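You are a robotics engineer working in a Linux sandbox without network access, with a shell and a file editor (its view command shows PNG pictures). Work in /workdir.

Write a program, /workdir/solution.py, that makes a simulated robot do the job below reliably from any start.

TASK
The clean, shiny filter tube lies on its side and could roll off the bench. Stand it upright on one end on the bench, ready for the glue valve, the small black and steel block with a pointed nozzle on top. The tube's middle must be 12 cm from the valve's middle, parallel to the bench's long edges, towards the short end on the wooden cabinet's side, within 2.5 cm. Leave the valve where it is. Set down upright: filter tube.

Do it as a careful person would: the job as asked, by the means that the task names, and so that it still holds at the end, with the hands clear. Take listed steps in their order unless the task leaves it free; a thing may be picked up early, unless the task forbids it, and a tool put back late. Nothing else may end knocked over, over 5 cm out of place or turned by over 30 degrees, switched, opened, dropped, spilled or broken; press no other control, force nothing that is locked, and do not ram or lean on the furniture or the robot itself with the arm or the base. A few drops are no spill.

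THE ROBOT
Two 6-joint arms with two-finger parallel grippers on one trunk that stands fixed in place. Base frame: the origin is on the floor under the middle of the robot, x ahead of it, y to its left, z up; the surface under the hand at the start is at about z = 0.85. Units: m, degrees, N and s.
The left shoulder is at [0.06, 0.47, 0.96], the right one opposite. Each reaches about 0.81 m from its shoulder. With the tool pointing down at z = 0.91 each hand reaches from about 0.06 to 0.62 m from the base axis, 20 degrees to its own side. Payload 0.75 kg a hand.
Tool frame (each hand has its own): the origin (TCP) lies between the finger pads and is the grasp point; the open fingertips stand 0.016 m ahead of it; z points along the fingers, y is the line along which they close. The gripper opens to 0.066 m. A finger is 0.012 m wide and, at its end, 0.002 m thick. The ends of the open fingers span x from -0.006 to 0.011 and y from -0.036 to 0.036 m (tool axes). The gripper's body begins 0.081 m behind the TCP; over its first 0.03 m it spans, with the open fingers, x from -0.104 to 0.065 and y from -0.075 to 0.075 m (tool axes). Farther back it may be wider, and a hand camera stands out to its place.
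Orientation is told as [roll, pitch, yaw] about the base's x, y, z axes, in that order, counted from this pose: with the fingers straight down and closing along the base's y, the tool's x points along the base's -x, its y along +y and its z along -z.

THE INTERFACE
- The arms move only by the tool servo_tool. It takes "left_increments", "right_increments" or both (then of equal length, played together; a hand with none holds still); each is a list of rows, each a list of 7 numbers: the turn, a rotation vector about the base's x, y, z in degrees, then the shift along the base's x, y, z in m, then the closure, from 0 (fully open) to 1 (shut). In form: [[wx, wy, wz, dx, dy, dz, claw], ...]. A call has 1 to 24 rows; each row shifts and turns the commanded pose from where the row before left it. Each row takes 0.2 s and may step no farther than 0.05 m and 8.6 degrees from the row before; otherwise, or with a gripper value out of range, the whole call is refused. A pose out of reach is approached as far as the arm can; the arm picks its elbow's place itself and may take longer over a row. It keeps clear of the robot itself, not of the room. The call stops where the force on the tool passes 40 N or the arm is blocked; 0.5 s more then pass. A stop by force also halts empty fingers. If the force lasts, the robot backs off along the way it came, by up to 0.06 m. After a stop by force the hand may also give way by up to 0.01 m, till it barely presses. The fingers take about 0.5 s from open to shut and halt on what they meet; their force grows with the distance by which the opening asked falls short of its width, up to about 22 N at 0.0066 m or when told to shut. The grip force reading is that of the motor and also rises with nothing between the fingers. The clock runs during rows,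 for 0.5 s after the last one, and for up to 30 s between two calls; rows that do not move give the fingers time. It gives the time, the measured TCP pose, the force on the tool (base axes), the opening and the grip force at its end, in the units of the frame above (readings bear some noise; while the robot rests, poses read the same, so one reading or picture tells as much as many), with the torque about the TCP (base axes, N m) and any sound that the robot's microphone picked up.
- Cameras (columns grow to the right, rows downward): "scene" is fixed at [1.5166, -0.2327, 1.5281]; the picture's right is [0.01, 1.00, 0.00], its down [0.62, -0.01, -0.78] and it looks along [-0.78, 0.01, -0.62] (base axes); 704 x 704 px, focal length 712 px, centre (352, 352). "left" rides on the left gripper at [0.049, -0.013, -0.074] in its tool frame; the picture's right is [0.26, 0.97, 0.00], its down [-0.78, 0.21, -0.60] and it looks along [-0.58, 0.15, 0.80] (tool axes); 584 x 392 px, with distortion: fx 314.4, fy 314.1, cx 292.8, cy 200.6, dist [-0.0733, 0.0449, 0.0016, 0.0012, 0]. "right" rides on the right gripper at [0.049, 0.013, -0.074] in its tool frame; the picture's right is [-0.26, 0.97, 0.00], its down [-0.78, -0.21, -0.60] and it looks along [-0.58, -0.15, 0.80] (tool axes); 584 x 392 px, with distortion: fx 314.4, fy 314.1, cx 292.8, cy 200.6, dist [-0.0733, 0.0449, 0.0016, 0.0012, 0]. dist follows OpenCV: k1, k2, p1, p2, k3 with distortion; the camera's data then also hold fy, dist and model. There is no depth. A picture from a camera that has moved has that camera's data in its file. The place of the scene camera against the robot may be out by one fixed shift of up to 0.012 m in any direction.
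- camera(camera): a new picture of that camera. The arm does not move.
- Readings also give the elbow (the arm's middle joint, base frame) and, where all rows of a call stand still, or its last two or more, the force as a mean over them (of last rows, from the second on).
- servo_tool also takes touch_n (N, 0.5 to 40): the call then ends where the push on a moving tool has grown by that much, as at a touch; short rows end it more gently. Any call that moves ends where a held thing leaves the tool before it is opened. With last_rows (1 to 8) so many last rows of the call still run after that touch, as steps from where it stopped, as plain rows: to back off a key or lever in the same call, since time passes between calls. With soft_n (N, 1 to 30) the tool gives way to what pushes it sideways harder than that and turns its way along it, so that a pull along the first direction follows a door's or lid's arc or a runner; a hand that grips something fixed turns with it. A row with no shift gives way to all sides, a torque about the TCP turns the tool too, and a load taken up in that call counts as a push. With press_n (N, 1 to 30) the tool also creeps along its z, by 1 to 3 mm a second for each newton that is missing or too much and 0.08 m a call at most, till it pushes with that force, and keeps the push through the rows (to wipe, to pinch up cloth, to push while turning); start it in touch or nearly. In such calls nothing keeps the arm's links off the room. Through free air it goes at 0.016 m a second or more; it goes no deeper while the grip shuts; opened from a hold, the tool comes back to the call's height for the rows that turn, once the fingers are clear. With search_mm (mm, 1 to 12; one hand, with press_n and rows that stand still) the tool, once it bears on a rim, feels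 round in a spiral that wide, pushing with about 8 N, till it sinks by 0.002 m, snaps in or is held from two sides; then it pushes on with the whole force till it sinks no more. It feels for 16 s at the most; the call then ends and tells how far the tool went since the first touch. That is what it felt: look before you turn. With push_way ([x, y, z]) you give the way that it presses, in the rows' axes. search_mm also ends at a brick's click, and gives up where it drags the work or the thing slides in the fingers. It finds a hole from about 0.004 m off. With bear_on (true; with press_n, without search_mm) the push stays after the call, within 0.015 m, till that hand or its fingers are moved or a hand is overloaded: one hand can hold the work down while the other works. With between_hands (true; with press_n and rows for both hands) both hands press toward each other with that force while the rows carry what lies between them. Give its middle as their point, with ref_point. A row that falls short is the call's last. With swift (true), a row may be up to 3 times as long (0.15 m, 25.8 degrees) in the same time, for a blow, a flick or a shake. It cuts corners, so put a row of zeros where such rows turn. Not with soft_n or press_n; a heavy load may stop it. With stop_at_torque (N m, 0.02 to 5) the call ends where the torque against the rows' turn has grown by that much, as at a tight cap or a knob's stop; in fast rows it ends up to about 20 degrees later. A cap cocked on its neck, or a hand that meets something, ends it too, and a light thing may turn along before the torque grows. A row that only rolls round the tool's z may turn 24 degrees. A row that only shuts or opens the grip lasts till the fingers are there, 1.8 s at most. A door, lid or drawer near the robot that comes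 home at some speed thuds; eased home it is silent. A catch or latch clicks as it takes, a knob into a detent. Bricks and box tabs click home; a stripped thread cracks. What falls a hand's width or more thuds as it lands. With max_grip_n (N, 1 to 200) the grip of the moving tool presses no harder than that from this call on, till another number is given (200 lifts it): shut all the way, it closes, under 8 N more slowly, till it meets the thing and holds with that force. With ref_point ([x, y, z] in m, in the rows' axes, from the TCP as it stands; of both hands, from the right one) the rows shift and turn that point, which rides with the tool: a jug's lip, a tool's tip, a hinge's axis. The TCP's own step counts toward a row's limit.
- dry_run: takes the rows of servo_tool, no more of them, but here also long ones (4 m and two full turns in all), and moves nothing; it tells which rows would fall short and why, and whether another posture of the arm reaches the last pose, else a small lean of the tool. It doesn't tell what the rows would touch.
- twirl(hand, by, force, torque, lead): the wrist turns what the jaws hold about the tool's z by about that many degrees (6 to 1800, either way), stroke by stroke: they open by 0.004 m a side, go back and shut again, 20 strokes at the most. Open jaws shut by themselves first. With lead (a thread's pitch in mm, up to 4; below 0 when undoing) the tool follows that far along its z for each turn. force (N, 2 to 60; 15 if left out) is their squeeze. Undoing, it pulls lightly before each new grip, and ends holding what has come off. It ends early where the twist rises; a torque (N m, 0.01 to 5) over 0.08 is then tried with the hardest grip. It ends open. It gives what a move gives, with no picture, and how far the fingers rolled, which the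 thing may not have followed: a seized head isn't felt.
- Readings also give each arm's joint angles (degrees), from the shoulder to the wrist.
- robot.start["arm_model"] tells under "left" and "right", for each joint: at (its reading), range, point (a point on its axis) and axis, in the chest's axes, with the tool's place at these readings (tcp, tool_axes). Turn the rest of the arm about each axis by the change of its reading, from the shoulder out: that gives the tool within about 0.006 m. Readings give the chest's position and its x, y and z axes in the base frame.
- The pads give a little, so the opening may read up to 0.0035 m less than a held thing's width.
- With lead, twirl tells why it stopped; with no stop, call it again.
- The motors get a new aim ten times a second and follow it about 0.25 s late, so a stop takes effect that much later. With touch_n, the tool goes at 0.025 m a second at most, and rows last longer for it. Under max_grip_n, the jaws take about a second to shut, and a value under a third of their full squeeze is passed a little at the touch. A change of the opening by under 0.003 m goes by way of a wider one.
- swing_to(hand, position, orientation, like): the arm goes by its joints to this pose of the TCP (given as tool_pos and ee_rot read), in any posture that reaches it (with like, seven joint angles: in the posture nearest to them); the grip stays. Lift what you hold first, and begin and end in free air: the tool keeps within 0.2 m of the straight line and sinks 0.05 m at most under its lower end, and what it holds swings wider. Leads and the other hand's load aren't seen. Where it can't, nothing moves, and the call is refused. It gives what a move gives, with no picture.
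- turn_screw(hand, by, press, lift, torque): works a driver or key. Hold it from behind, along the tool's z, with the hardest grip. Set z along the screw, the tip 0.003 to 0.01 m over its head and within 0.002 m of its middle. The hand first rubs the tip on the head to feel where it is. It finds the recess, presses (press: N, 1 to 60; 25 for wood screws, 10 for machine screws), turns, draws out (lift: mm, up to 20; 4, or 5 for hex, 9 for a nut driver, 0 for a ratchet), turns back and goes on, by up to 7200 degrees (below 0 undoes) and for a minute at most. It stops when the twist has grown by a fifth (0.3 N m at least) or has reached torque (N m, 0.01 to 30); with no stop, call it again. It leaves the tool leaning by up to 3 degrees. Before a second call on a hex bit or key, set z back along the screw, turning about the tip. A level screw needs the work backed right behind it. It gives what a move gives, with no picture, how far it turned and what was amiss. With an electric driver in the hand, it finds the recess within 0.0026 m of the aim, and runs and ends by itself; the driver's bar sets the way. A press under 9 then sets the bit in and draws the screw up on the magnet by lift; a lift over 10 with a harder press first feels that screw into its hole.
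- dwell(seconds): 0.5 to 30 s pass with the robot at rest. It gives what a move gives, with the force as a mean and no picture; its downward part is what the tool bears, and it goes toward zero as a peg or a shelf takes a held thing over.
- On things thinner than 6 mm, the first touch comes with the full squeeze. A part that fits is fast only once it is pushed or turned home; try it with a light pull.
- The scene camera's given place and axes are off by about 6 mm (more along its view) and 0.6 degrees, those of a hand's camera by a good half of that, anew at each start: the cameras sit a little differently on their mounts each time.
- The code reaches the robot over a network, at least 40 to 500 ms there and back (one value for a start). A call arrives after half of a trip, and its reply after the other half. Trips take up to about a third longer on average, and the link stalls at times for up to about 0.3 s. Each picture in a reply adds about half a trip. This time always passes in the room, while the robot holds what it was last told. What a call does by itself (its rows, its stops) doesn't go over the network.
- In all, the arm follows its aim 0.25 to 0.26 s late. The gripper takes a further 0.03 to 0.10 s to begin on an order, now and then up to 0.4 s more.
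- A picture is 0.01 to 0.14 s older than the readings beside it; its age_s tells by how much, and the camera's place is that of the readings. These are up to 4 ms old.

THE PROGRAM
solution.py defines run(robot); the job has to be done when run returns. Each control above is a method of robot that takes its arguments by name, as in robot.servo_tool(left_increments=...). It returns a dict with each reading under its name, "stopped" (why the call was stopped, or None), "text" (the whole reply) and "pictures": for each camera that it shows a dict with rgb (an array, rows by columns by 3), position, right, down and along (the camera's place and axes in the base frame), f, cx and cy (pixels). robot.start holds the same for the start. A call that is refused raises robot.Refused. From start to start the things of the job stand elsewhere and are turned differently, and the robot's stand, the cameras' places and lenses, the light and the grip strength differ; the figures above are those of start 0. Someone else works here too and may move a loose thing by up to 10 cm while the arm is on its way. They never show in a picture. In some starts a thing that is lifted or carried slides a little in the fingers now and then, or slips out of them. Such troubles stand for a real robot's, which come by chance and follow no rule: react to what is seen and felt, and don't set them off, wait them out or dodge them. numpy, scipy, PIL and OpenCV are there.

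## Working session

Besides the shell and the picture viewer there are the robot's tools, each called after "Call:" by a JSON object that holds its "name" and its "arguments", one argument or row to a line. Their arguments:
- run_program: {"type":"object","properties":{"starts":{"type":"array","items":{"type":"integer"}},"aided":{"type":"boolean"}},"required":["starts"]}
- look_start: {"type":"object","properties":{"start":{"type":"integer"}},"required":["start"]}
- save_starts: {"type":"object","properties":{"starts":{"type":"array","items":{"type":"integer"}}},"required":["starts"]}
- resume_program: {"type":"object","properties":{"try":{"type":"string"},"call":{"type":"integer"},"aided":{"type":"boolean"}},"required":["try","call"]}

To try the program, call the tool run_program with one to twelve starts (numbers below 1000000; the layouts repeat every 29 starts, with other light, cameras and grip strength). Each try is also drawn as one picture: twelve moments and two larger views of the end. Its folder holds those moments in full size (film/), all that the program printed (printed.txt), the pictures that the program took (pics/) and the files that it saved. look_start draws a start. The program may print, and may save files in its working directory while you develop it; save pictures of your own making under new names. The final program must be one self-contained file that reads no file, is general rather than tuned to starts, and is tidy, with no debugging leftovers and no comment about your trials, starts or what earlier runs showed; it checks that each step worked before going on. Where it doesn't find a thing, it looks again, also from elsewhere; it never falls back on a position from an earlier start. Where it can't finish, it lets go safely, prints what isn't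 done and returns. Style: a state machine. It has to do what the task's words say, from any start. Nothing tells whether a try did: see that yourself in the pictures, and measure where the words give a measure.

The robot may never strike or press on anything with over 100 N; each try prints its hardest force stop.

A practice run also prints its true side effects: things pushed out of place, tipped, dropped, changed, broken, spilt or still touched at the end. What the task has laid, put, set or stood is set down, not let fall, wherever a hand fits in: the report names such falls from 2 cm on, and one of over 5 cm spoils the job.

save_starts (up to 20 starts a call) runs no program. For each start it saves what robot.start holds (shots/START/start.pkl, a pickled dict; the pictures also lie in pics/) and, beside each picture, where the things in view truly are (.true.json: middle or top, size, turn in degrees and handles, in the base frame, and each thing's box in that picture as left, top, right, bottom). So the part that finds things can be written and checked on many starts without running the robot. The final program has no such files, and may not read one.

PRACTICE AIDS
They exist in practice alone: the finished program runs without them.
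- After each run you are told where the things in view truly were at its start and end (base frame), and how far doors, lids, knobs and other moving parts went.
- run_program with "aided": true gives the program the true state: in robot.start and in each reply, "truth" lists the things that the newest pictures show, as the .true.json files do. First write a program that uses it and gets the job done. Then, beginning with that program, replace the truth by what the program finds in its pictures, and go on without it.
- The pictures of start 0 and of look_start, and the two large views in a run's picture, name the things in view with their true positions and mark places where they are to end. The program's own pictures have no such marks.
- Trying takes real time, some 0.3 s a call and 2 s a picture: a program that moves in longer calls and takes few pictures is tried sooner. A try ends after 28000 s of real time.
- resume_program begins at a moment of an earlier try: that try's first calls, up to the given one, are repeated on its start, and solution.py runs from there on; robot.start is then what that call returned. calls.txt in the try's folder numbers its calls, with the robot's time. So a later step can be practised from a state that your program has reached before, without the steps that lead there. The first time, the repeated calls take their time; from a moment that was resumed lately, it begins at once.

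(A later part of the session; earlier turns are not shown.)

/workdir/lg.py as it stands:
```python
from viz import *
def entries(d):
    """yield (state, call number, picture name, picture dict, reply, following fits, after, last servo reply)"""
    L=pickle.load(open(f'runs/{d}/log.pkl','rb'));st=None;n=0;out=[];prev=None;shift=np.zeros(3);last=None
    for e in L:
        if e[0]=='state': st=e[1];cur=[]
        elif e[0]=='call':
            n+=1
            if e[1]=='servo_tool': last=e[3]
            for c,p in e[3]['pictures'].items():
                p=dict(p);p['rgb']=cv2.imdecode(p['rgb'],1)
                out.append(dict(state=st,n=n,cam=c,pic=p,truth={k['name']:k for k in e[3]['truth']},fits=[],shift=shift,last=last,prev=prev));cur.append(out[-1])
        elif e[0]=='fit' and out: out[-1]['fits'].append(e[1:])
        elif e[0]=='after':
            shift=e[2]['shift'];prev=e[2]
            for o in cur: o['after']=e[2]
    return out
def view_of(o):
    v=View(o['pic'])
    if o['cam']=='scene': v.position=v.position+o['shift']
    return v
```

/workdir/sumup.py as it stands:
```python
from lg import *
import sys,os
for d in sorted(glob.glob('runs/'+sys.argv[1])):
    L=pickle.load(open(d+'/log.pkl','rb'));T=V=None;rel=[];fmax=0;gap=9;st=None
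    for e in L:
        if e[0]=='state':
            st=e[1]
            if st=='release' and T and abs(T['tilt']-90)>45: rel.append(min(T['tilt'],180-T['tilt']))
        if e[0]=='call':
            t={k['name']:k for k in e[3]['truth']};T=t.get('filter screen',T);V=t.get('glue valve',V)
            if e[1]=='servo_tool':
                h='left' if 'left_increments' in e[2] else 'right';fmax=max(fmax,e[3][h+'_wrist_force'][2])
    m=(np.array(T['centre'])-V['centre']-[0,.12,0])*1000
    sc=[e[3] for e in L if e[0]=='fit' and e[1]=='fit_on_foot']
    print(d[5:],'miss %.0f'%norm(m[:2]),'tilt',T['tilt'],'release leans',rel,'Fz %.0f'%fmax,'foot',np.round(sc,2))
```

```bash
cd /workdir; python sumup.py '016*'; python show.py 016_start237 | cut -c1-420 | head -12; python show.py 016_start206 | cut -c1-480 | head -34
```

```text
016_start204 miss 8 tilt 0 release leans [9] Fz 18 foot [0.65 0.52]
016_start205 miss 9 tilt 0 release leans [2] Fz 12 foot [0.66]
016_start206 miss 132 tilt 90 release leans [] Fz 15 foot [0.39]
016_start207 miss 2 tilt 0 release leans [0] Fz 16 foot [0.76 0.77]
016_start208 miss 4 tilt 0 release leans [0] Fz 13 foot [0.79 0.77]
016_start209 miss 5 tilt 0 release leans [3] Fz 13 foot [0.66]
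016_start211 miss 11 tilt 0 release leans [0] Fz 13 foot [0.76 0.73]
016_start212 miss 12 tilt 0 release leans [5] Fz 12 foot [0.65 0.66]
016_start213 miss 5 tilt 0 release leans [3] Fz 16 foot [0.77 0.79]
016_start220 miss 5 tilt 0 release leans [2] Fz 16 foot [0.9]
016_start227 miss 10 tilt 0 release leans [0] Fz 13 foot [0.8  0.84]
016_start237 miss 19 tilt 90 release leans [] Fz 14 foot [0.71]
runs/016_start237
  SURVEY T(443 120 14) y0 t90 valve (583 -92) 0.82; _tube (464 121 14) yaw-1 tilt0 0.59;
  PLAN left c2.7 th52 (464 121 14) yaw-1 tilt0 az-180
  APPROACH T(443 120 14) y0 t90 _hand (455 114 12) yaw-1 tilt5 0.86; T(443 120 14) y0 t90 valve (583 -92) 0.81; _tube (464 121 14) yaw-1 tilt0 0.59; shift(-9 -8)
  ALIGN T(443 120 14) y0 t90 _hand (449 114 14) yaw-1 tilt3 0.78;
  GRIP 33.5/2 29.9/2 27.1/4 24.2/5 22.2/8 22.2/13 | #16 t18 p(431 112 22) w27.6 T(443 120 15) y0 t90
  CARRY left c1.3 th52 (573 20 57) lean0 az-11 | #22 t31 p(570 22 101) w27.8 T(595 25 79) y1 t22
  SET_DOWN 100.1/-1 96.7/-1 97.4/-1 96.3/-0 95.1/2 94.7/3 93.2/4 92.5/3 91.4/6 88.9/4 88.3/5 84.4/6 80.6/5 79.1/6 78.6/9 78.3/10 | #39 t44 p(569 22 78) w27.4 T(595 25 57) y0 t27
  INSPECT T(595 25 57) y0 t27 valve (574 -100) 0.59; _foot (608 19 57) lean27 0.71; shift(-36 -8)
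  CARRY !!no place for the tube is in reach left c1.3 th27 (573 20 57) lean0 az-11 | #40 t44 p(569 22 78) w27.4 T(595 25 57) y0 t27
  RECOVER
  CARRY !!no place for the tube is in reach left c1.3 th27 (573 20 57) lean0 az-11 | #40 t44 p(569 22 78) w27.4 T(595 25 57) y0 t27
runs/016_start206
  SURVEY T(493 120 14) y0 t90 valve (591 -77) 0.87; _tube (487 132 14) yaw0 tilt0 0.95;
  PLAN left c0.6 th52 (487 132 14) yaw0 tilt0 az-180
  APPROACH T(493 120 14) y0 t90 _hand (497 124 -1) yaw0 tilt0 0.78; T(493 120 14) y0 t90 valve (590 -78) 0.87; _tube (487 132 14) yaw1 tilt0 0.95; shift(10 -8)
  ALIGN T(493 120 14) y0 t90 _hand (493 125 7) yaw-1 tilt-1 0.67;
  GRIP 25.2/3 23.1/4 19.8/4 15.6/5 14.4/7 14.2/10 14.0/15 | #17 t22 p(476 125 15) w27.7 T(493 119 14) y0 t90
  CARRY left c0.4 th52 (601 33 57) lean0 az-59 | #23 t35 p(599 36 95) w26.6 T(610 -1 79) y-62 t56
  SET_DOWN 92.7/-2 90.5/-3 90.2/-1 89.6/-1 85.7/-1 85.2/1 82.3/0 82.0/1 80.6/3 78.4/3 77.4/4 76.9/4 72.5/4 71.3/5 66.6/5 63.5/4 60.0/4 55.4/5 53.2/6 46.9/5 45.0/6 41.2/5 38.5/5 32.3/6 30.0/9 31.4/13 | #50 t62 p(599 40 29) w26.0 T(609 -3 26) y-61 t78
  INSPECT T(609 -3 25) y-61 t79 valve (602 -88) 0.87; _foot (616 5 55) lean35 0.39; shift(10 -8)
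  RELEASE | #59 t76 p(232 371 245) w66.1 T(607 -5 15) y-61 t90
  SURVEY T(607 -5 15) y-61 t90 valve (601 -86) 0.87; _tube (614 -3 14) yaw-63 tilt-0 0.97;
  PLAN left c6.5 th45 (614 -3 14) yaw-63 tilt-0 az-180
  APPROACH T(607 -5 15) y-61 t90 _hand (619 -3 23) yaw-60 tilt4 0.79; T(607 -5 15) y-61 t90 valve (601 -87) 0.87; _tube (614 -3 14) yaw-63 tilt-0 0.97; shift(15 -8)
  ALIGN T(607 -5 15) y-61 t90 _hand (617 -3 21) yaw-60 tilt3 0.86;
  GRIP 38.7/1 39.0/5 32.5/5 29.5/4 25.8/6 24.4/6 24.2/11 24.1/13 | #78 t101 p(608 13 24) w27.5 T(609 -4 14) y-61 t90
  CARRY STOP stopped in row 5 (left hand): the held thing left the tool; the commanded pose is now the measured one KEY left hand out of reach, approached as far as the arm can !!the left arm was stopped: stopped in row 5 (left hand): the held thing left the tool; the commanded pose is now the measured one left c0.9 th45 (606 34 57) lean0 az-29 | #79 t104 p(607 12 122) w0.0 T(623 1 15) y-59 t90
  RECOVER KEY left hand out of reach, approached as far as the arm can KEY left hand out of reach, approached as far as the arm can KEY left hand out of reach, approached as far as the arm can KEY left hand out of reach, approached as far as the arm can
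  SURVEY T(623 1 15) y-59 t90 valve (605 -86) 0.81; _tube (634 2 14) yaw-60 tilt-0 0.98;
  PLAN left c5.8 th45 (634 2 14) yaw-60 tilt-0 az-180
  APPROACH T(623 1 15) y-59 t90 _hand (633 3 23) yaw-58 tilt3 0.81; T(623 1 15) y-59 t90 valve (605 -86) 0.81; _tube (634 2 14) yaw-61 tilt-0 0.99; shift(14 -7)
  ALIGN T(623 1 15) y-59 t90 _hand (632 2 21) yaw-59 tilt3 0.86;
  GRIP 38.8/2 38.5/5 33.1/3 32.0/6 28.3/6 24.3/9 24.4/10 24.1/15 | #104 t132 p(621 18 25) w27.6 T(624 1 14) y-59 t90
  CARRY KEY left hand out of reach, approached as far as the arm can KEY left hand out of reach, approached as far as the arm can KEY left hand out of reach, approached as far as the arm can KEY left hand out of reach, approached as far as the arm can KEY left hand out of reach, approached as far as the arm can KEY left hand out of reach, approached as far as the arm can KEY left hand out of reach, approached as far as the arm can KEY left hand out of reach, approached as far
  RECOVER
  CARRY KEY left hand out of reach, approached as far as the arm can KEY left hand out of reach, approached as far as the arm can KEY left hand out of reach, approached as far as the arm can KEY left hand out of reach, approached as far as the arm can KEY left hand out of reach, approached as far as the arm can KEY left hand out of reach, approached as far as the arm can KEY left hand out of reach, approached as far as the arm can KEY left hand out of reach, approached as far
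  RECOVER
  CARRY KEY left hand out of reach, approached as far as the arm can KEY left hand out of reach, approached as far as the arm can KEY left hand out of reach, approached as far as the arm can KEY left hand out of reach, approached as far as the arm can KEY left hand out of reach, approached as far as the arm can KEY left hand out of reach, approached as far as the arm can KEY left hand out of reach, approached as far as the arm can left c0.8 th45 (605 34 57) lean0 az-29 | #133
  SET_DOWN !!the bench was not felt 130.2/3 127.9/2 125.2/3 115.9/1 112.9/2 111.7/2 110.1/2 104.3/1 104.8/1 101.1/-0 97.9/1 94.0/0 92.8/2 91.0/1 87.7/2 87.7/2 84.3/3 83.9/4 83.0/3 78.7/4 78.0/5 76.4/5 72.0/6 69.4/6 69.0/8 65.8/8 63.7/6 62.3/10 60.5/8 45.8/6 41.4/6 | #164 t196 p(600 37 41) w26.7 T(625 15 36) y-11 t66
  RECOVER
  CARRY left c0.7 th45 (605 34 57) lean0 az-29 | #168 t201 p(602 36 133) w26.6 T(630 18 128) y-11 t69
  SET_DOWN !!the bench was not felt 129.7/6 125.3/5 116.9/4 113.1/5 108.6/5 107.7/5 106.9/4 102.4/6 98.5/3 96.5/5 91.5/5 88.9/5 85.9/5 80.8/6 77.0/6 73.0/6 69.6/6 65.1/5 60.9/5 58.3/6 54.4/6 50.5/6 45.5/5 42.2/5 | #192 t225 p(601 38 42) w26.6 T(628 17 38) y-12 t69
  RECOVER
  CARRY STOP stopped in row 4 (left hand): the held thing left the tool; the commanded pose is now the measured one !!the left arm was stopped: stopped in row 4 (left hand): the held thing left the tool; the commanded pose is now the measured one left c0.7 th45 (605 34 57) lean0 az-29 | #195 t229 p(606 35 148) w0.2 T(727 5 15) y-11 t90
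  RECOVER
```

```bash
cd /workdir; ls; wc -l src/*; cat build.sh; cat src/00_head.py
```

```text
b1.py
b10.py
b2.py
b3.py
b4.py
b5.py
b6.py
b7.py
b8.py
b9.py
build.sh
dev.py
e1.py
e2.py
exp_common.py
kin.py
lg.py
logs.py
m2.py
mont.py
pics
runs
shots
show.py
solution.py
src
src_v1
start0
sumup.py
t1.py
t10.py
t11.py
t12.py
t13.py
t14.py
t2.py
t3.py
t4.py
t5.py
t6.py
t7.py
t8.py
t9.py
tab.py
tw_giveup.py
tw_hand.py
tw_lean.py
tw_regrip.py
tw_search.py
v
viz.py
   80 src/00_head.py
  305 src/10_see.py
  193 src/20_arm.py
  113 src/30_plan.py
  286 src/40_job.py
  977 total
#!/bin/bash
# build.sh [final] [extra]
cd /workdir
if [ "$1" = final ]; then cat src/*.py > solution.py; else cat src/*.py dev.py $2 > solution.py; fi
python -c "import ast;ast.parse(open('solution.py').read())"
"""Stand the clean filter tube upright beside the glue valve.

The tube is gripped at a slant, so that about half a turn of the wrist brings it upright.
A hand camera guides the grip; the scene camera checks place and lean before the fingers open.
Where one arm cannot reach both tube and goal, the tube is first laid where an arm can.
"""
import contextlib
import enum
import functools
import itertools
from collections import namedtuple

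import cv2
import numpy as np
from scipy.spatial.transform import Rotation

BENCH_Z = 0.85
WORK_AREA = ((0.28, 0.76), (-0.45, 0.45))
TUBE_LENGTH, TUBE_RADIUS, BORE_RADIUS = 0.114, 0.0145, 0.0105
VALVE_HEIGHT, VALVE_RADIUS, VALVE_GLINT_HEIGHT = 0.102, 0.03, 0.066
VALVE_BASE_HEIGHT, VALVE_BASE_RADIUS = 0.032, 0.021
CABINET_HEIGHT = 0.37
GOAL_DISTANCE = 0.12

UP = np.array([0.0, 0.0, 1.0])
TOOL_DOWN = np.diag([-1.0, 1.0, -1.0])
TOOL_AHEAD = np.array([[0.0, 0.0, 1.0], [0.0, 1.0, 0.0], [-1.0, 0.0, 0.0]])

Pose = namedtuple("Pose", "point axes")
Tube = namedtuple("Tube", "middle axis")
Post = namedtuple("Post", "place radius height")


# ---------------------------------------------------------------- geometry

def norm(v):
    return np.linalg.norm(v, axis=-1)


def unit(v):
    return v / np.maximum(norm(v), 1e-9)[..., None]


def flat(v):
    return v * np.array([1.0, 1.0, 0.0])


def heading(degrees):
    a = np.radians(degrees)
    return np.stack([np.cos(a), np.sin(a), np.zeros_like(a)], -1)


def bearing(v):
    return np.degrees(np.arctan2(v[1], v[0]))


def angle_between_lines(a, b):
    return np.degrees(np.arccos(np.clip(np.abs(np.sum(a * b, -1)), 0.0, 1.0)))


def turn(axis, degrees):
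    c, s = np.cos(np.radians(degrees)), np.sin(np.radians(degrees))
    return np.array({"x": [[1, 0, 0], [0, c, -s], [0, s, c]],
                     "y": [[c, 0, s], [0, 1, 0], [-s, 0, c]],
                     "z": [[c, -s, 0], [s, c, 0], [0, 0, 1]]}[axis])


def rest_height(axis):
    """Height of the tube's middle when its lowest point is on the bench."""
    rise = np.minimum(np.abs(axis[..., 2]), 1.0)
    return BENCH_Z + rise * TUBE_LENGTH / 2 + np.sqrt(1 - rise ** 2) * TUBE_RADIUS


def resting(place, axis):
    return Tube(flat(place) + UP * rest_height(axis)[..., None], axis)


def is_standing(tube):
    return abs(tube.axis[2]) > 0.7
```

```bash
cd /workdir; cat src/10_see.py
```

```text
# ---------------------------------------------------------------- seeing

def blur(image, sigma):
    return cv2.GaussianBlur(image, (0, 0), sigma)


class View:
    """A picture as maps of brightness, redness and speckle, with the camera's geometry."""

    def __init__(self, picture):
        self.position = np.array(picture["position"], float)
        self.axes = np.array([picture[k] for k in ("right", "down", "along")], float)
        self.focal = np.array([picture["f"], picture.get("fy", picture["f"])])
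        self.centre = np.array([picture["cx"], picture["cy"]])
        self.dist = picture.get("dist", np.zeros(5))
        rgb = picture["rgb"].astype(np.float32)
        self.size = np.array(rgb.shape[1::-1])

        pixels, inside = self.project(bench_grid(0.02))
        u, v = pixels[inside].astype(int).T if inside.sum() > 20 else np.indices(self.size)[:, ::8, ::8].reshape(2, -1)
        grey = rgb.mean(2)
        lit = grey[v, u] > 0.5 * np.percentile(grey[v, u], 80)
        u, v = u[lit], v[lit]
        light = np.log(blur(grey, 0.6) / np.median(grey[v, u]) + 0.05)
        red = blur(np.log(rgb[..., 0] + 6) - np.log(rgb[..., 1] + 6), 0.7)
        red -= np.median(red[v, u])
        self.grey = np.uint8(grey)
        self.wood = cv2.morphologyEx(np.uint8((red > 0.13) & (light > -0.7)), cv2.MORPH_OPEN, np.ones((9, 9)))
        red = np.clip(red, -0.1, 0.14) * np.clip((light + 1.2) / 0.4, 0, 1)
        speckle = self._speckle(np.log(np.exp(light) + 0.5))
        speckle = np.clip(np.log(speckle / np.median(speckle[v, u]) + 1e-3), 0.0, 2.2)
        self.maps = np.dstack([light, red, speckle]).astype(np.float32)

    @staticmethod
    def _speckle(image):
        """Contrast in the direction that has least of it: high on holes, low on streaks and edges."""
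        gy, gx = np.gradient(image)
        xx, xy, yy = (blur(a, 1.4) for a in (gx * gx, gx * gy, gy * gy))
        return np.sqrt(np.maximum((xx + yy) / 2 - np.hypot((xx - yy) / 2, xy), 1e-10))

    def hide(self, mask):
        """Count these pixels as covered, as the robot's black parts are."""
        self.maps[mask > 0] = (-2.0, 0.0, 0.0)

    def level_blacks(self):
        """Take the contrast out of black parts, so that no spot on the gripper passes for the tube's bore."""
        self.maps[..., 0] = np.maximum(self.maps[..., 0], -1.3)

    def hide_valve(self, valve):
        shape = Cylinders(valve[None] + UP * 0.04, UP[None], 0.08, VALVE_BASE_RADIUS, self.position)
        pixels, seen = self.project(shape.outline(2, 8)[0])
        if seen.any():
            self.hide(cv2.fillConvexPoly(np.zeros_like(self.wood), np.int32(pixels), 1))

    def to_bench(self, pixels):
        """Where the rays through pixels of an undistorted picture meet the bench's plane."""
        rays = np.append((pixels - self.centre) / self.focal, np.ones((len(pixels), 1)), 1) @ self.axes
        return self.position + rays * (BENCH_Z - self.position[2]) / np.minimum(rays[:, 2:], -1e-3)

    def project(self, points):
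        """Pixels of points, and whether they fall in the picture."""
        local = (points - self.position) @ self.axes.T
        xy = local[..., :2] / np.maximum(local[..., 2:], 1e-3)
        r2 = np.minimum(np.sum(xy * xy, -1, keepdims=True), 2.0)
        pixels = xy * (1 + self.dist[0] * r2 + self.dist[1] * r2 * r2) * self.focal + self.centre
        return pixels, self.contains(pixels) & (local[..., 2] > 0.01)

    def contains(self, pixels):
        return np.all((pixels >= 2) & (pixels < self.size - 2), -1)

    def sample(self, pixels):
        """Brightness, redness and speckle at an array of pixels."""
        grid = np.clip(pixels, -9, 9999).astype(np.float32).reshape(len(pixels), -1, 2)
        values = cv2.remap(self.maps, grid, None, cv2.INTER_LINEAR, borderMode=cv2.BORDER_REPLICATE)
        return np.moveaxis(values.reshape(pixels.shape[:-1] + (3,)), -1, 0)

    def across(self, outline, reach):
        """The maps just inside and just outside closed outlines, and which points are in the picture."""
        pixels, seen = self.project(outline)
        along = unit(np.roll(pixels, -1, 1) - np.roll(pixels, 1, 1))
        outward = np.stack([along[..., 1], -along[..., 0]], -1)
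        outward *= np.sign(np.sum(outward * (pixels - pixels.mean(1, keepdims=True)), (1, 2)))[:, None, None]
        width = np.maximum(reach * self.focal[0] / norm(outline - self.position), 2.0)[..., None]
        inner, outer = (sum(self.sample(pixels + side * k * width * outward) for k in (0.35, 1.0)) / 2
                        for side in (-1, 1))
        return inner, outer, seen


def bench_grid(step, area=WORK_AREA):
    x, y = np.meshgrid(*(np.arange(low, high, step) for low, high in area))
    return np.stack([x.ravel(), y.ravel(), np.full(x.size, BENCH_Z)], -1)


class Cylinders:
    """A batch of equal cylinders as seen from an eye."""

    def __init__(self, middle, axis, length, radius, eye):
        height = np.sum((eye - middle) * axis, -1, keepdims=True)
        aside = eye - middle - height * axis
        self.middle, self.radius, self.half = middle, radius, length / 2
        self.axis = axis * np.where(height < 0, -1, 1)
        self.facing = (np.abs(height[:, 0]) - self.half) / norm(eye - middle - self.half * self.axis)
        self.front = unit(aside)
        self.side = np.cross(self.axis, self.front)
        self.tangent = np.arccos(np.minimum(radius / np.maximum(norm(aside), 1e-6), 0.9))[:, None]

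    def points(self, along, angle, radius):
        """Points `along` half lengths towards the eye's end and `angle` round from the eye's side."""
        along, angle = np.broadcast_arrays(np.atleast_2d(along), np.atleast_2d(angle))
        return (self.middle[:, None] + (along * self.half)[..., None] * self.axis[:, None]
                + radius * (np.cos(angle)[..., None] * self.front[:, None]
                            + np.sin(angle)[..., None] * self.side[:, None]))

    def outline(self, per_side, per_end):
        """The silhouette: one side, the near end, the other side, the far end."""
        line, arc = np.linspace(-0.9, 0.9, per_side), (np.arange(per_end) + 0.5) / per_end
        t = self.tangent
        near = np.where(self.facing[:, None] > 0, t + arc * 2 * (np.pi - t), t - arc * 2 * t)
        parts = ((line, t), (1.0, near), (-line, -t), (-1.0, arc * 2 * t - t))
        return np.concatenate([self.points(along, angle, self.radius) for along, angle in parts], 1)


def tube_score(view, middle, axis, reach):
    """How well tubes at these poses explain the picture, from about 0 to 1."""
    shape = Cylinders(middle, axis, TUBE_LENGTH, TUBE_RADIUS, view.position)
    inner, outer, seen = view.across(shape.outline(10, 6), reach * TUBE_RADIUS)
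    edge = 0.55 * np.tanh((inner[1] - outer[1]) / 0.05) + 0.45 * np.tanh(inner[2] - outer[2])
    edge = np.where(seen & (outer[0] > -1.2), edge, 0.15).mean(1)

    pixels, seen = view.project(shape.points(np.tile(np.linspace(-0.8, 0.7, 7), 2),
                                             np.repeat([-0.4, 0.4], 7) * shape.tangent, TUBE_RADIUS))
    light, _, speckle = view.sample(pixels)
    skin = np.where(seen & (light > -1.0), np.tanh(speckle - 0.6), 0.0).mean(1)

    rim = shape.points(1.0, np.linspace(0, 2 * np.pi, 16, endpoint=False), BORE_RADIUS)
    inner, outer, seen = view.across(rim, min(reach ** 1.7, 0.3) * TUBE_RADIUS)
    bore = np.where(seen, np.tanh((outer[0] - inner[0]) / 1.2), 0.0).mean(1)
    return 0.7 * edge + 0.3 * skin + 0.5 * np.clip(shape.facing * 1.5, 0, 1) * (bore - 0.3)


def valve_score(view, place, axis, reach):
    """How well valves at these places explain the picture: a lone black block under a lighter one."""
    shape = Cylinders(flat(place) + UP * (BENCH_Z + VALVE_BASE_HEIGHT / 2), axis,
                      VALVE_BASE_HEIGHT, VALVE_BASE_RADIUS, view.position)
    inner, outer, seen = view.across(shape.outline(5, 8), reach * VALVE_BASE_RADIUS * 0.7)
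    edge = np.where(seen, np.tanh(outer[0] - inner[0]), 0.0)
    edge = np.delete(edge, np.s_[5:13], 1).mean(1)

    def darkness(points):
        pixels, seen = view.project(points)
        return np.where(seen, np.clip(-view.sample(pixels)[0] / 0.6 - 0.9, 0, 1), 0.3)

    base = darkness(shape.points(np.repeat([-0.5, 0.4], 4), np.tile([-0.9, -0.5, 0.5, 0.9], 2), 0.017)).mean(1)
    top = darkness(shape.points(np.array([3.5, 4.5, 5.5]), 0.0, 0.0)).mean(1)
    beside = darkness(shape.points(0.0, np.linspace(-2.3, 2.3, 24), 0.06))
    beside = np.sort(beside, 1)[:, -4:].mean(1)
    pixels, _ = view.project(shape.points(np.array([2.8, 3.2, 3.6]), 0.0, 0.0))
    glint = np.tanh(view.sample(pixels)[2]).mean(1)
    return 0.5 * edge + 0.55 * base + 0.25 * glint - 0.3 * top - 0.25 * beside - 0.2


def refine(score, places, axes, spread, wobble, rounds=12):
    """Climb from the best pairs of places and axes by random steps that narrow round by round.

    A place is x, y and the height of the thing's lowest point; `spread` and `wobble` say
    how far place and axis are varied in each direction.
    """
    random = np.random.default_rng(0)
    place, axis = np.repeat(places, len(axes), 0), np.tile(axes, (len(places), 1))
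    for stage in range(rounds):
        reach = max(0.75 * 0.82 ** stage, 0.2)
        values = np.concatenate([score(place[i:i + 3000], axis[i:i + 3000], reach)
                                 for i in range(0, len(place), 3000)])
        best = np.argsort(-values)[:max(40 - 6 * stage, 8)]
        if stage == rounds - 1:
            return place[best[0]], axis[best[0]], float(values[best[0]])
        parents = np.concatenate([best, random.choice(best, 500)])
        scale = 0.75 ** stage * (np.arange(len(parents)) >= len(best))[:, None]
        place = place[parents] + random.normal(size=(len(parents), 3)) * scale * spread
        axis = unit(axis[parents] + random.normal(size=(len(parents), 3)) * scale * wobble)


def speckled_places(view, height):
    """The places of the work area that look most speckled at a height over the bench."""
    places = bench_grid(0.007)
    pixels, seen = view.project(places + UP * height)
    u, v = pixels[seen].astype(int).T
    return places[seen][np.argsort(-blur(view.maps[..., 2], 3.0)[v, u])[:1200]]


def find_tube(view, valve):
    """Search the work area for the tube, standing or lying. Gives the tube and its score."""
    def score(place, axis, reach):
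        on_valve = valve is not None and norm(flat(place - valve.place)) < valve.radius + TUBE_RADIUS
        return tube_score(view, resting(place, axis).middle, axis, reach) - on_valve

    def search(axes, wobble):
        places = speckled_places(view, rest_height(axes[0]) - BENCH_Z)
        if not len(places):
            return None, 0.0
        place, axis, value = refine(score, places, axes, (0.004, 0.004, 0), wobble)
        return resting(place, axis), value

    view.hide(view.wood)
    standing = search(UP[None], 0)
    if valve is not None:
        view.hide_valve(valve.place)
    lying = search(heading(np.arange(0, 180, 15.0)), (0.1, 0.1, 0))
    return max(standing, lying, key=lambda found: found[1])


def centre_on_collar(view, place):
    """Correct a valve's place by the middle of the glints on and round its steel collar."""
    point = place + UP * VALVE_GLINT_HEIGHT
    steps = np.linspace(-0.025, 0.025, 26)
    patch = steps[:, None, None] * view.axes[1] + steps[:, None] * view.axes[0]
    for _ in range(6):
        light = np.exp(view.sample(view.project(point + patch)[0])[0])
        glints = np.hypot(*np.gradient(light)) * (cv2.erode(light, np.ones((5, 5))) > 0.35)
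        weights = glints * np.exp(-(norm(patch) / 0.014) ** 2) + 1e-9
        point = point + np.tensordot(weights, patch) / weights.sum()
    ray = point - view.position
    change = flat(point - place + ray * (BENCH_Z + VALVE_GLINT_HEIGHT - point[2]) / ray[2])
    return place + change if norm(change) < 0.015 else place


def find_valve(view):
    """Search the work area for the valve. Gives its place on the bench and its score."""
    places = bench_grid(0.007)
    places = places[view.project(places)[1]]
    if not len(places):
        return None, 0.0
    place, _, value = refine(functools.partial(valve_score, view), places, UP[None], (0.004, 0.004, 0), 0, rounds=9)
    return centre_on_collar(view, place), value


def around(point, radius, step):
    """Places on the bench within a radius of a point."""
    places = bench_grid(step, [(c - radius, c + radius) for c in point[:2]])
    return places[norm(flat(places - point)) <= radius]


def fit_near_hand(view, guess, radius):
    """Fit a resting tube near a guess in a hand camera, whose own height and lean are uncertain."""
    def middle(place, axis):
        return resting(place, axis).middle + UP * (place[..., 2:] - BENCH_Z)

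    def score(place, axis, reach):
        lean = angle_between_lines(axis, UP) - (0 if is_standing(guess) else 90)
        doubt = 0.03 * ((place[:, 2] - BENCH_Z) / 0.025) ** 2 + 0.03 * (lean / 7) ** 2
        return tube_score(view, middle(place, axis), axis, reach) - doubt

    axes = UP[None] if is_standing(guess) else heading(bearing(guess.axis) + np.arange(0, 180, 15.0))
    places = around(guess.middle, radius, 0.008)
    places = np.concatenate([places + UP * rise for rise in (-0.012, 0, 0.012)])
    place, axis, value = refine(score, places, axes, 0.005, 0.08, rounds=16)
    return Tube(middle(place, axis), axis), value


def fit_on_foot(view, expected):
    """Fit a tube that stands, perhaps leaning, near a place, with its bright rim up."""
    def score(place, axis, reach):
        middle = resting(place, axis).middle
        rim = Cylinders(middle, axis, TUBE_LENGTH, TUBE_RADIUS, view.position).points(
            1.0, np.linspace(0, 2 * np.pi, 16, endpoint=False), (BORE_RADIUS + TUBE_RADIUS) / 2)
        shine = np.tanh(view.sample(view.project(rim)[0])[0]).mean(1)
        doubt = 0.02 * (angle_between_lines(axis, UP) / 20) ** 2 + (norm(flat(place - expected)) / 0.1) ** 4
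        return tube_score(view, middle, axis, reach) + 0.15 * shine - doubt

    axes = unit(np.array([[x, y, 1.0] for x in (-0.25, 0, 0.25) for y in (-0.25, 0, 0.25)]))
    view.hide(view.wood)
    view.level_blacks()
    place, axis, value = refine(score, around(expected, 0.06, 0.005), axes, (0.004, 0.004, 0), (0.1, 0.1, 0), rounds=14)
    return resting(place, axis), value


def find_cabinet(view):
    """The wooden cabinet's footprint: the places over which a whole upright line looks like wood."""
    places = bench_grid(0.01, ((0.4, 1.3), (-1.0, 1.0)))
    pixels, seen = view.project(places[:, None] + UP * np.linspace(0.01, CABINET_HEIGHT - 0.01, 8)[:, None])
    wood = cv2.morphologyEx(view.wood, cv2.MORPH_CLOSE, np.ones((15, 15)))
    count, labels, stats, _ = cv2.connectedComponentsWithStats(wood)
    if count < 2:
        return None
    rows, columns = np.nonzero(labels == 1 + np.argmax(stats[1:, cv2.CC_STAT_AREA]))
    wood = cv2.fillConvexPoly(np.zeros_like(wood), cv2.convexHull(np.int32(np.c_[columns, rows])), 1)
    u, v = np.moveaxis(np.where(seen[..., None], pixels, 0).astype(int), -1, 0)
    footprint = places[np.all((wood[v, u] > 0) | ~seen, 1) & seen[:, -1] & (seen.sum(1) >= 4)]
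    return footprint if len(footprint) > 20 else None


def find_long_edge(view):
    """The direction of the bench's long edges, which run across the robot's front.

    The bench's edges and those of the furniture on it are all along or square to it.
    """
    lines = cv2.createLineSegmentDetector().detect(view.grey)[0].reshape(-1, 2, 2)
    lines = lines[norm(lines[:, 1] - lines[:, 0]) > 40]
    weights = norm(lines[:, 1] - lines[:, 0]) ** 2
    spans = view.to_bench(lines[:, 1]) - view.to_bench(lines[:, 0])
    turns = np.arange(-30, 30, 0.2)
    misses = (bearing(spans.T) - turns[:, None] + 45) % 90 - 45
    return heading(90 + turns[np.argmax(np.exp(-(misses / 1.5) ** 2) @ weights)])
```

```bash
cd /workdir; cat src/20_arm.py; cat src/30_plan.py
```

```text
# ---------------------------------------------------------------- moving

class Mishap(Exception):
    """A step did not work out."""


HAND_POINTS = np.array([(x, side * y, z) for side in (-1, 1) for x, y, z in (
    (0.003, 0.036, 0.016), (0.0, 0.045, -0.04), (0.065, 0.03, -0.07), (0.035, 0.075, -0.081),
    (-0.035, 0.075, -0.081), (-0.035, 0.075, -0.111), (-0.035, 0.025, -0.081), (-0.07, 0.035, -0.081),
    (-0.104, 0.035, -0.081), (-0.115, 0.035, -0.14), (0.04, 0.04, -0.15), (-0.04, 0.04, -0.2))])


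def body_points(pose, hold=None):
    """Points on the outside of the hand, and under the tube that it holds."""
    points = pose.point + HAND_POINTS @ pose.axes.T
    if hold is None:
        return points
    tube = carried(pose, hold)
    spine = tube.middle + np.linspace(-0.5, 0.5, 4)[:, None] * TUBE_LENGTH * tube.axis
    return np.concatenate([points, spine - UP * TUBE_RADIUS * norm(flat(tube.axis))])


def carried(pose, hold):
    """Where a held tube is; `hold` is the tube in the tool's frame."""
    return Tube(pose.point + pose.axes @ hold.middle, pose.axes @ hold.axis)


def shifted(pose, shift):
    return Pose(pose.point + shift, pose.axes)


def backed_off(pose, offset):
    return shifted(pose, pose.axes @ offset)


def spin_between(start, end):
    return Rotation.from_matrix(end.axes @ start.axes.T).as_rotvec(degrees=True)


class Linkage:
    """The kinematics of one arm. Its angles are swing, lean, dip, twist, bend and roll."""

    def __init__(self, model, chest):
        points = np.array(model["point"])
        self.shoulder = points[1] + chest
        self.upper, self.fore, self.hand = norm(np.diff([*points[1::2], model["tcp"]], axis=0))

    def pose_at(self, angles):
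        swing, lean, dip, twist, bend, roll = angles
        plane = turn("z", swing)
        forearm = plane @ turn("y", dip)
        wrist = self.shoulder + plane @ turn("y", lean)[:, 2] * self.upper + forearm[:, 0] * self.fore
        axes = forearm @ turn("x", twist) @ turn("y", bend) @ turn("x", roll) @ TOOL_AHEAD
        return Pose(wrist + axes[:, 2] * self.hand, axes)

    def to_wrist(self, pose):
        return pose.point - pose.axes[:, 2] * self.hand - self.shoulder

    def angles_for(self, pose):
        wrist = self.to_wrist(pose)
        reach = norm(wrist)
        swing, rise = bearing(wrist), np.degrees(np.arcsin(wrist[2] / reach))
        at_shoulder, at_wrist = (np.degrees(np.arccos(min((a * a + reach ** 2 - b * b) / (2 * a * reach), 1)))
                                 for a, b in ((self.upper, self.fore), (self.fore, self.upper)))
        dip = at_wrist - rise
        hand = (turn("z", swing) @ turn("y", dip)).T @ pose.axes @ TOOL_AHEAD.T
        return np.array([swing, 90 - rise - at_shoulder, dip, bearing((-hand[2, 0], hand[1, 0])),
                         np.degrees(np.arccos(np.clip(hand[0, 0], -1, 1))), bearing((hand[0, 2], hand[0, 1]))])

    def strain(self, poses):
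        """How near a short stretch of poses comes to the arm's limits: 0 at ease, infinite beyond them."""
        reach = max(norm(self.to_wrist(pose)) for pose in poses)
        if reach > 0.596:
            return np.inf
        angles = np.array([self.angles_for(pose) for pose in poses])
        bend, roll = angles[:, 4], np.abs(angles[:, [3, 5]]).max()
        if bend.min() < 17 or bend.max() > 118 or roll > 168 or np.ptp(angles, axis=0).max() > 50:
            return np.inf
        return np.sum(np.maximum([(reach - 0.55) / 0.03, (32 - bend.min()) / 11, (roll - 150) / 18], 0) ** 2)


class Arm:
    """One arm of the robot. Every move is counted from the pose that was last measured."""

    def __init__(self, robot, name):
        self.robot, self.name = robot, name
        self.reading = robot.start
        self.linkage = Linkage(robot.start["arm_model"][name], robot.start["chest position"])
        self.closure = 0.0
        inward = -np.sign(self.linkage.shoulder[1])
        self.home = Pose(self.linkage.shoulder + 0.2 * heading(30 * inward) + 0.11 * UP,
                         turn("z", 30 * inward) @ TOOL_DOWN)

    def read(self, key):
        return np.array(self.reading[f"{self.name}_{key}"])

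    @property
    def pose(self):
        axes = Rotation.from_euler("xyz", self.read("ee_rot"), degrees=True).as_matrix() @ TOOL_DOWN
        return Pose(self.read("tool_pos"), axes)

    @property
    def holds_tube(self):
        return self.closure == 1.0 and abs(self.read("gripper_width") - 2 * TUBE_RADIUS) < 0.007

    @property
    def is_home(self):
        return norm(self.pose.point - self.home.point) < 0.04

    def look(self):
        return View(self.robot.camera(camera=self.name)["pictures"][self.name])

    def send(self, steps):
        """Run steps of (turn, shift)."""
        rows = [[*map(float, spin), *map(float, shift), self.closure] for spin, shift in steps]
        for first in range(0, len(rows), 24):
            self.reading = self.robot.servo_tool(**{f"{self.name}_increments": rows[first:first + 24]})
            if self.reading["stopped"]:
                raise Mishap(f"the {self.name} arm was stopped: {self.reading['stopped']}")
            if self.closure == 1.0 and not self.holds_tube:
                raise Mishap("the tube is not in the fingers")

    def nudge(self, shift):
        self.send([(np.zeros(3), shift)])

    def set_fingers(self, closure):
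        self.closure = closure
        self.send([(np.zeros(3), np.zeros(3))] * 2)

    def follow(self, poses):
        steps = []
        for start, end in zip([self.pose] + poses, poses):
            spin, shift = spin_between(start, end), end.point - start.point
            count = int(max(norm(spin) / 7.5, norm(shift) / 0.03)) + 1
            steps += [(spin / count, shift / count)] * count
        self.send(steps)

    def move(self, target, tolerance=0.008, or_above=False):
        """Go straight to a pose, and make up for what the soft joints fall short."""
        def aim():
            return shifted(target, UP * max(self.pose.point[2] - target.point[2], 0)) if or_above else target

        def is_there(distance, degrees):
            miss = norm((aim().point - self.pose.point) * (1, 1, 0.5))
            return miss < distance and norm(spin_between(self.pose, target)) < degrees

        for _ in range(4):
            if is_there(tolerance, 2.5):
                return
            self.follow([aim()])
        if not is_there(0.02, 8):
            raise Mishap(f"the {self.name} arm did not reach its aim")

    def travel(self, target, posts, hold=None):
        """Go to a pose joint by joint, lifted where the bench or a post would be too near."""
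        start, end = (self.linkage.angles_for(pose) for pose in (self.pose, target))
        count = int(np.abs(end - start).max() / 5) + 2
        poses = [self.linkage.pose_at(angles) for angles in np.linspace(start, end, count)]
        points = np.array([body_points(pose, hold) for pose in poses])
        floor = np.full(points.shape[:2], BENCH_Z + (0.055 if hold is None else 0.025))
        for post in posts:
            beside = np.maximum(norm(flat(points - post.place)) - post.radius - 0.025, 0)
            floor = np.maximum(floor, BENCH_Z + post.height + 0.03 - 5 * beside)
        needed = np.max(floor - points[..., 2], 1)
        apart = np.abs(np.arange(count) - np.arange(count)[:, None])
        lifts = np.maximum(np.max(needed - 0.008 * apart, 1), 0)
        poses = [shifted(pose, UP * lift) for pose, lift in zip(poses, lifts)]
        self.move(poses[0], 0.005, or_above=True)
        self.follow(poses[1:] + [target])
        self.move(target, 0.012, or_above=True)

    def touch_down(self, farthest):
        """Sink in small steps till the bench bears the hand or its load, then take the push off again.

        Friction stalls the joints too, so a stall counts only once the hand has been sinking freely
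        and the force has grown beyond what it was then.
        """
        step, friction, wound = 0.004, None, 0.0
        heights = [self.pose.point[2]] * 3
        while heights[0] - heights[-1] < farthest and wound < 0.07:
            self.nudge(-UP * step)
            heights.append(self.pose.point[2])
            force = self.read("wrist_force")[2]
            wound = max(wound + step - (heights[-2] - heights[-1]), 0.0)
            if friction is None and heights[-3] - heights[-1] > 1.6 * step:
                friction = max(force, 5.0)
            stalled = friction is not None and heights[-4] - heights[-1] < 0.7 * step
            if force > (friction or 6.0) + (3.3 if stalled else 7.0):
                self.nudge(UP * min(wound + 0.003, 0.018))
                return
        raise Mishap("the bench was not felt")


# ---------------------------------------------------------------- planning

FAR_LOOK, NEAR_LOOK = np.array([0.025, 0.0, -0.095]), np.array([0.01, 0.0, -0.053])
GRIP_DEPTH, GRIP_OFFSET = 0.005, 0.018
STANDING_SLANTS, STEEP_SLANTS = (45, 52, 60), (70, 80, 90)
RELAY_AREA, RELAY_COST = ((0.39, 0.52), (-0.09, 0.1)), 3.0

Way = namedtuple("Way", "cost arm hold tube approach")
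NO_WAY = Way(np.inf, None, None, None, None)


def cheapest(ways):
    return min(ways, key=lambda way: way.cost, default=NO_WAY)


def slanted_hold(slant):
    """The tube in the tool's frame, gripped above its middle; its axis points to its foot."""
    axis = turn("y", -slant)[:, 2]
    return Tube(GRIP_DEPTH * UP + GRIP_OFFSET * axis, axis)


def hand_pose(way):
    """The hand's pose when it holds the tube of a way, coming at it along the way's approach."""
    def frame(axis, approach):
        across = unit(np.cross(axis, approach))
        return np.column_stack([axis, across, np.cross(across, axis)])

    axes = frame(way.tube.axis, way.approach) @ frame(way.hold.axis, UP).T
    return Pose(way.tube.middle - axes @ way.hold.middle, axes)


class Planner:
    """Chooses arm, grip and place by a cost of strain, nearness to things and blocked sight."""

    def __init__(self, arms, valve, goal, cabinet, eye):
        self.arms, self.valve, self.goal, self.eye = arms, valve, goal, eye
        self.cabinet = cabinet.min(0), cabinet.max(0)
        self.angles = {arm: arm.linkage.angles_for(arm.pose) for arm in arms}
        self.standing = [self.best_way(arm, slanted_hold(slant), goal)
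                         for arm in arms for slant in STANDING_SLANTS]

    def cost(self, way):
        pose = hand_pose(way)
        poses = (pose, backed_off(pose, FAR_LOOK))
        strain = way.arm.linkage.strain(poses)
        if strain == np.inf:
            return strain
        hand = body_points(pose)
        points = np.concatenate([body_points(pose, way.hold), body_points(poses[1])])
        gap = np.hypot(np.maximum(norm(flat(points - self.valve.place)) - self.valve.radius, 0),
                       np.maximum(points[:, 2] - BENCH_Z - self.valve.height, 0)).min()
        headroom = hand[np.abs(HAND_POINTS[:, 2]) > 0.05, 2].min() - BENCH_Z
        if gap < 0.008 or headroom < 0.012:
            return np.inf
        to_cabinet = norm(flat(points - np.clip(points, *self.cabinet))).min()
        nearness = [(0.06 - gap) / 0.022, (0.045 - headroom) / 0.025, (0.04 - to_cabinet) / 0.03]
        travel = np.abs(way.arm.linkage.angles_for(pose) - self.angles[way.arm]).max()
        return (strain + np.sum(np.maximum(nearness, 0) ** 2) + 3.0 * self.hidden_share(way.tube, hand)
                + 0.002 * travel)

    def hidden_share(self, tube, hand):
        """How much of the tube and the valve the hand's body hides from the scene camera."""
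        sights = np.array([*(tube.middle + tube.axis * k * TUBE_LENGTH for k in (-0.4, 0, 0.2, 0.45)),
                           self.valve.place + UP * 0.02])
        offsets = hand[np.abs(HAND_POINTS[:, 2]) > 0.05] - sights[:, None]
        rays = unit(self.eye - sights)[:, None]
        beside = norm(offsets - np.maximum(np.sum(offsets * rays, -1, keepdims=True), 0) * rays).min(1)
        return np.mean(np.clip((0.04 - beside) / 0.02, 0, 1))

    def best_way(self, arm, hold, tube):
        """The best way for an arm to have a resting tube in a given hold, to take it or to leave it."""
        if is_standing(tube):
            outward = bearing(tube.middle - arm.linkage.shoulder)
            ways = [Way(0, arm, hold, Tube(tube.middle, -UP), heading(outward + aside))
                    for aside in range(-70, 71, 10)]
        else:
            ways = [Way(0, arm, hold, Tube(tube.middle, end * unit(flat(tube.axis))), -UP) for end in (1, -1)]
        return cheapest(way._replace(cost=self.cost(way)) for way in ways)

    def direct_grip(self, tube):
        """The best grip from which the same arm can stand the tube at the goal."""
        grips = ((self.best_way(end.arm, end.hold, tube), end) for end in self.standing if end.cost < np.inf)
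        return cheapest(grip._replace(cost=grip.cost + end.cost) for grip, end in grips)

    def relay_places(self):
        """Good places to lay the tube on its way, with the cost of going on from there."""
        tubes = [resting(place, axis) for place in bench_grid(0.03, RELAY_AREA)
                 for axis in heading(np.arange(-75, 91, 15.0))]
        places = [(RELAY_COST + self.direct_grip(tube).cost, tube) for tube in tubes]
        return sorted((place for place in places if place[0] < np.inf), key=lambda place: place[0])

    def destination(self, arm, hold, start):
        """Where to take a held tube from `start`: upright to the goal, else flat to a relay place."""
        best = self.best_way(arm, hold, self.goal)
        for onward, tube in self.relay_places if best.cost > RELAY_COST else ():
            if onward >= best.cost:
                break
            way = self.best_way(arm, hold, tube)
            best = cheapest([best, way._replace(cost=way.cost + onward + 2 * norm(flat(tube.middle - start)))])
        return best

    def grip(self, tube):
        """The best way to pick the tube up, counting what has to follow."""
        best = self.direct_grip(tube)
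        for arm, slant in itertools.product(self.arms, STANDING_SLANTS + STEEP_SLANTS):
            grip = self.best_way(arm, slanted_hold(slant), tube)
            if grip.cost + RELAY_COST < best.cost:
                onward = self.destination(arm, grip.hold, tube.middle).cost + 0.01 * abs(slant - 52)
                best = cheapest([best, grip._replace(cost=grip.cost + onward)])
        return best
```

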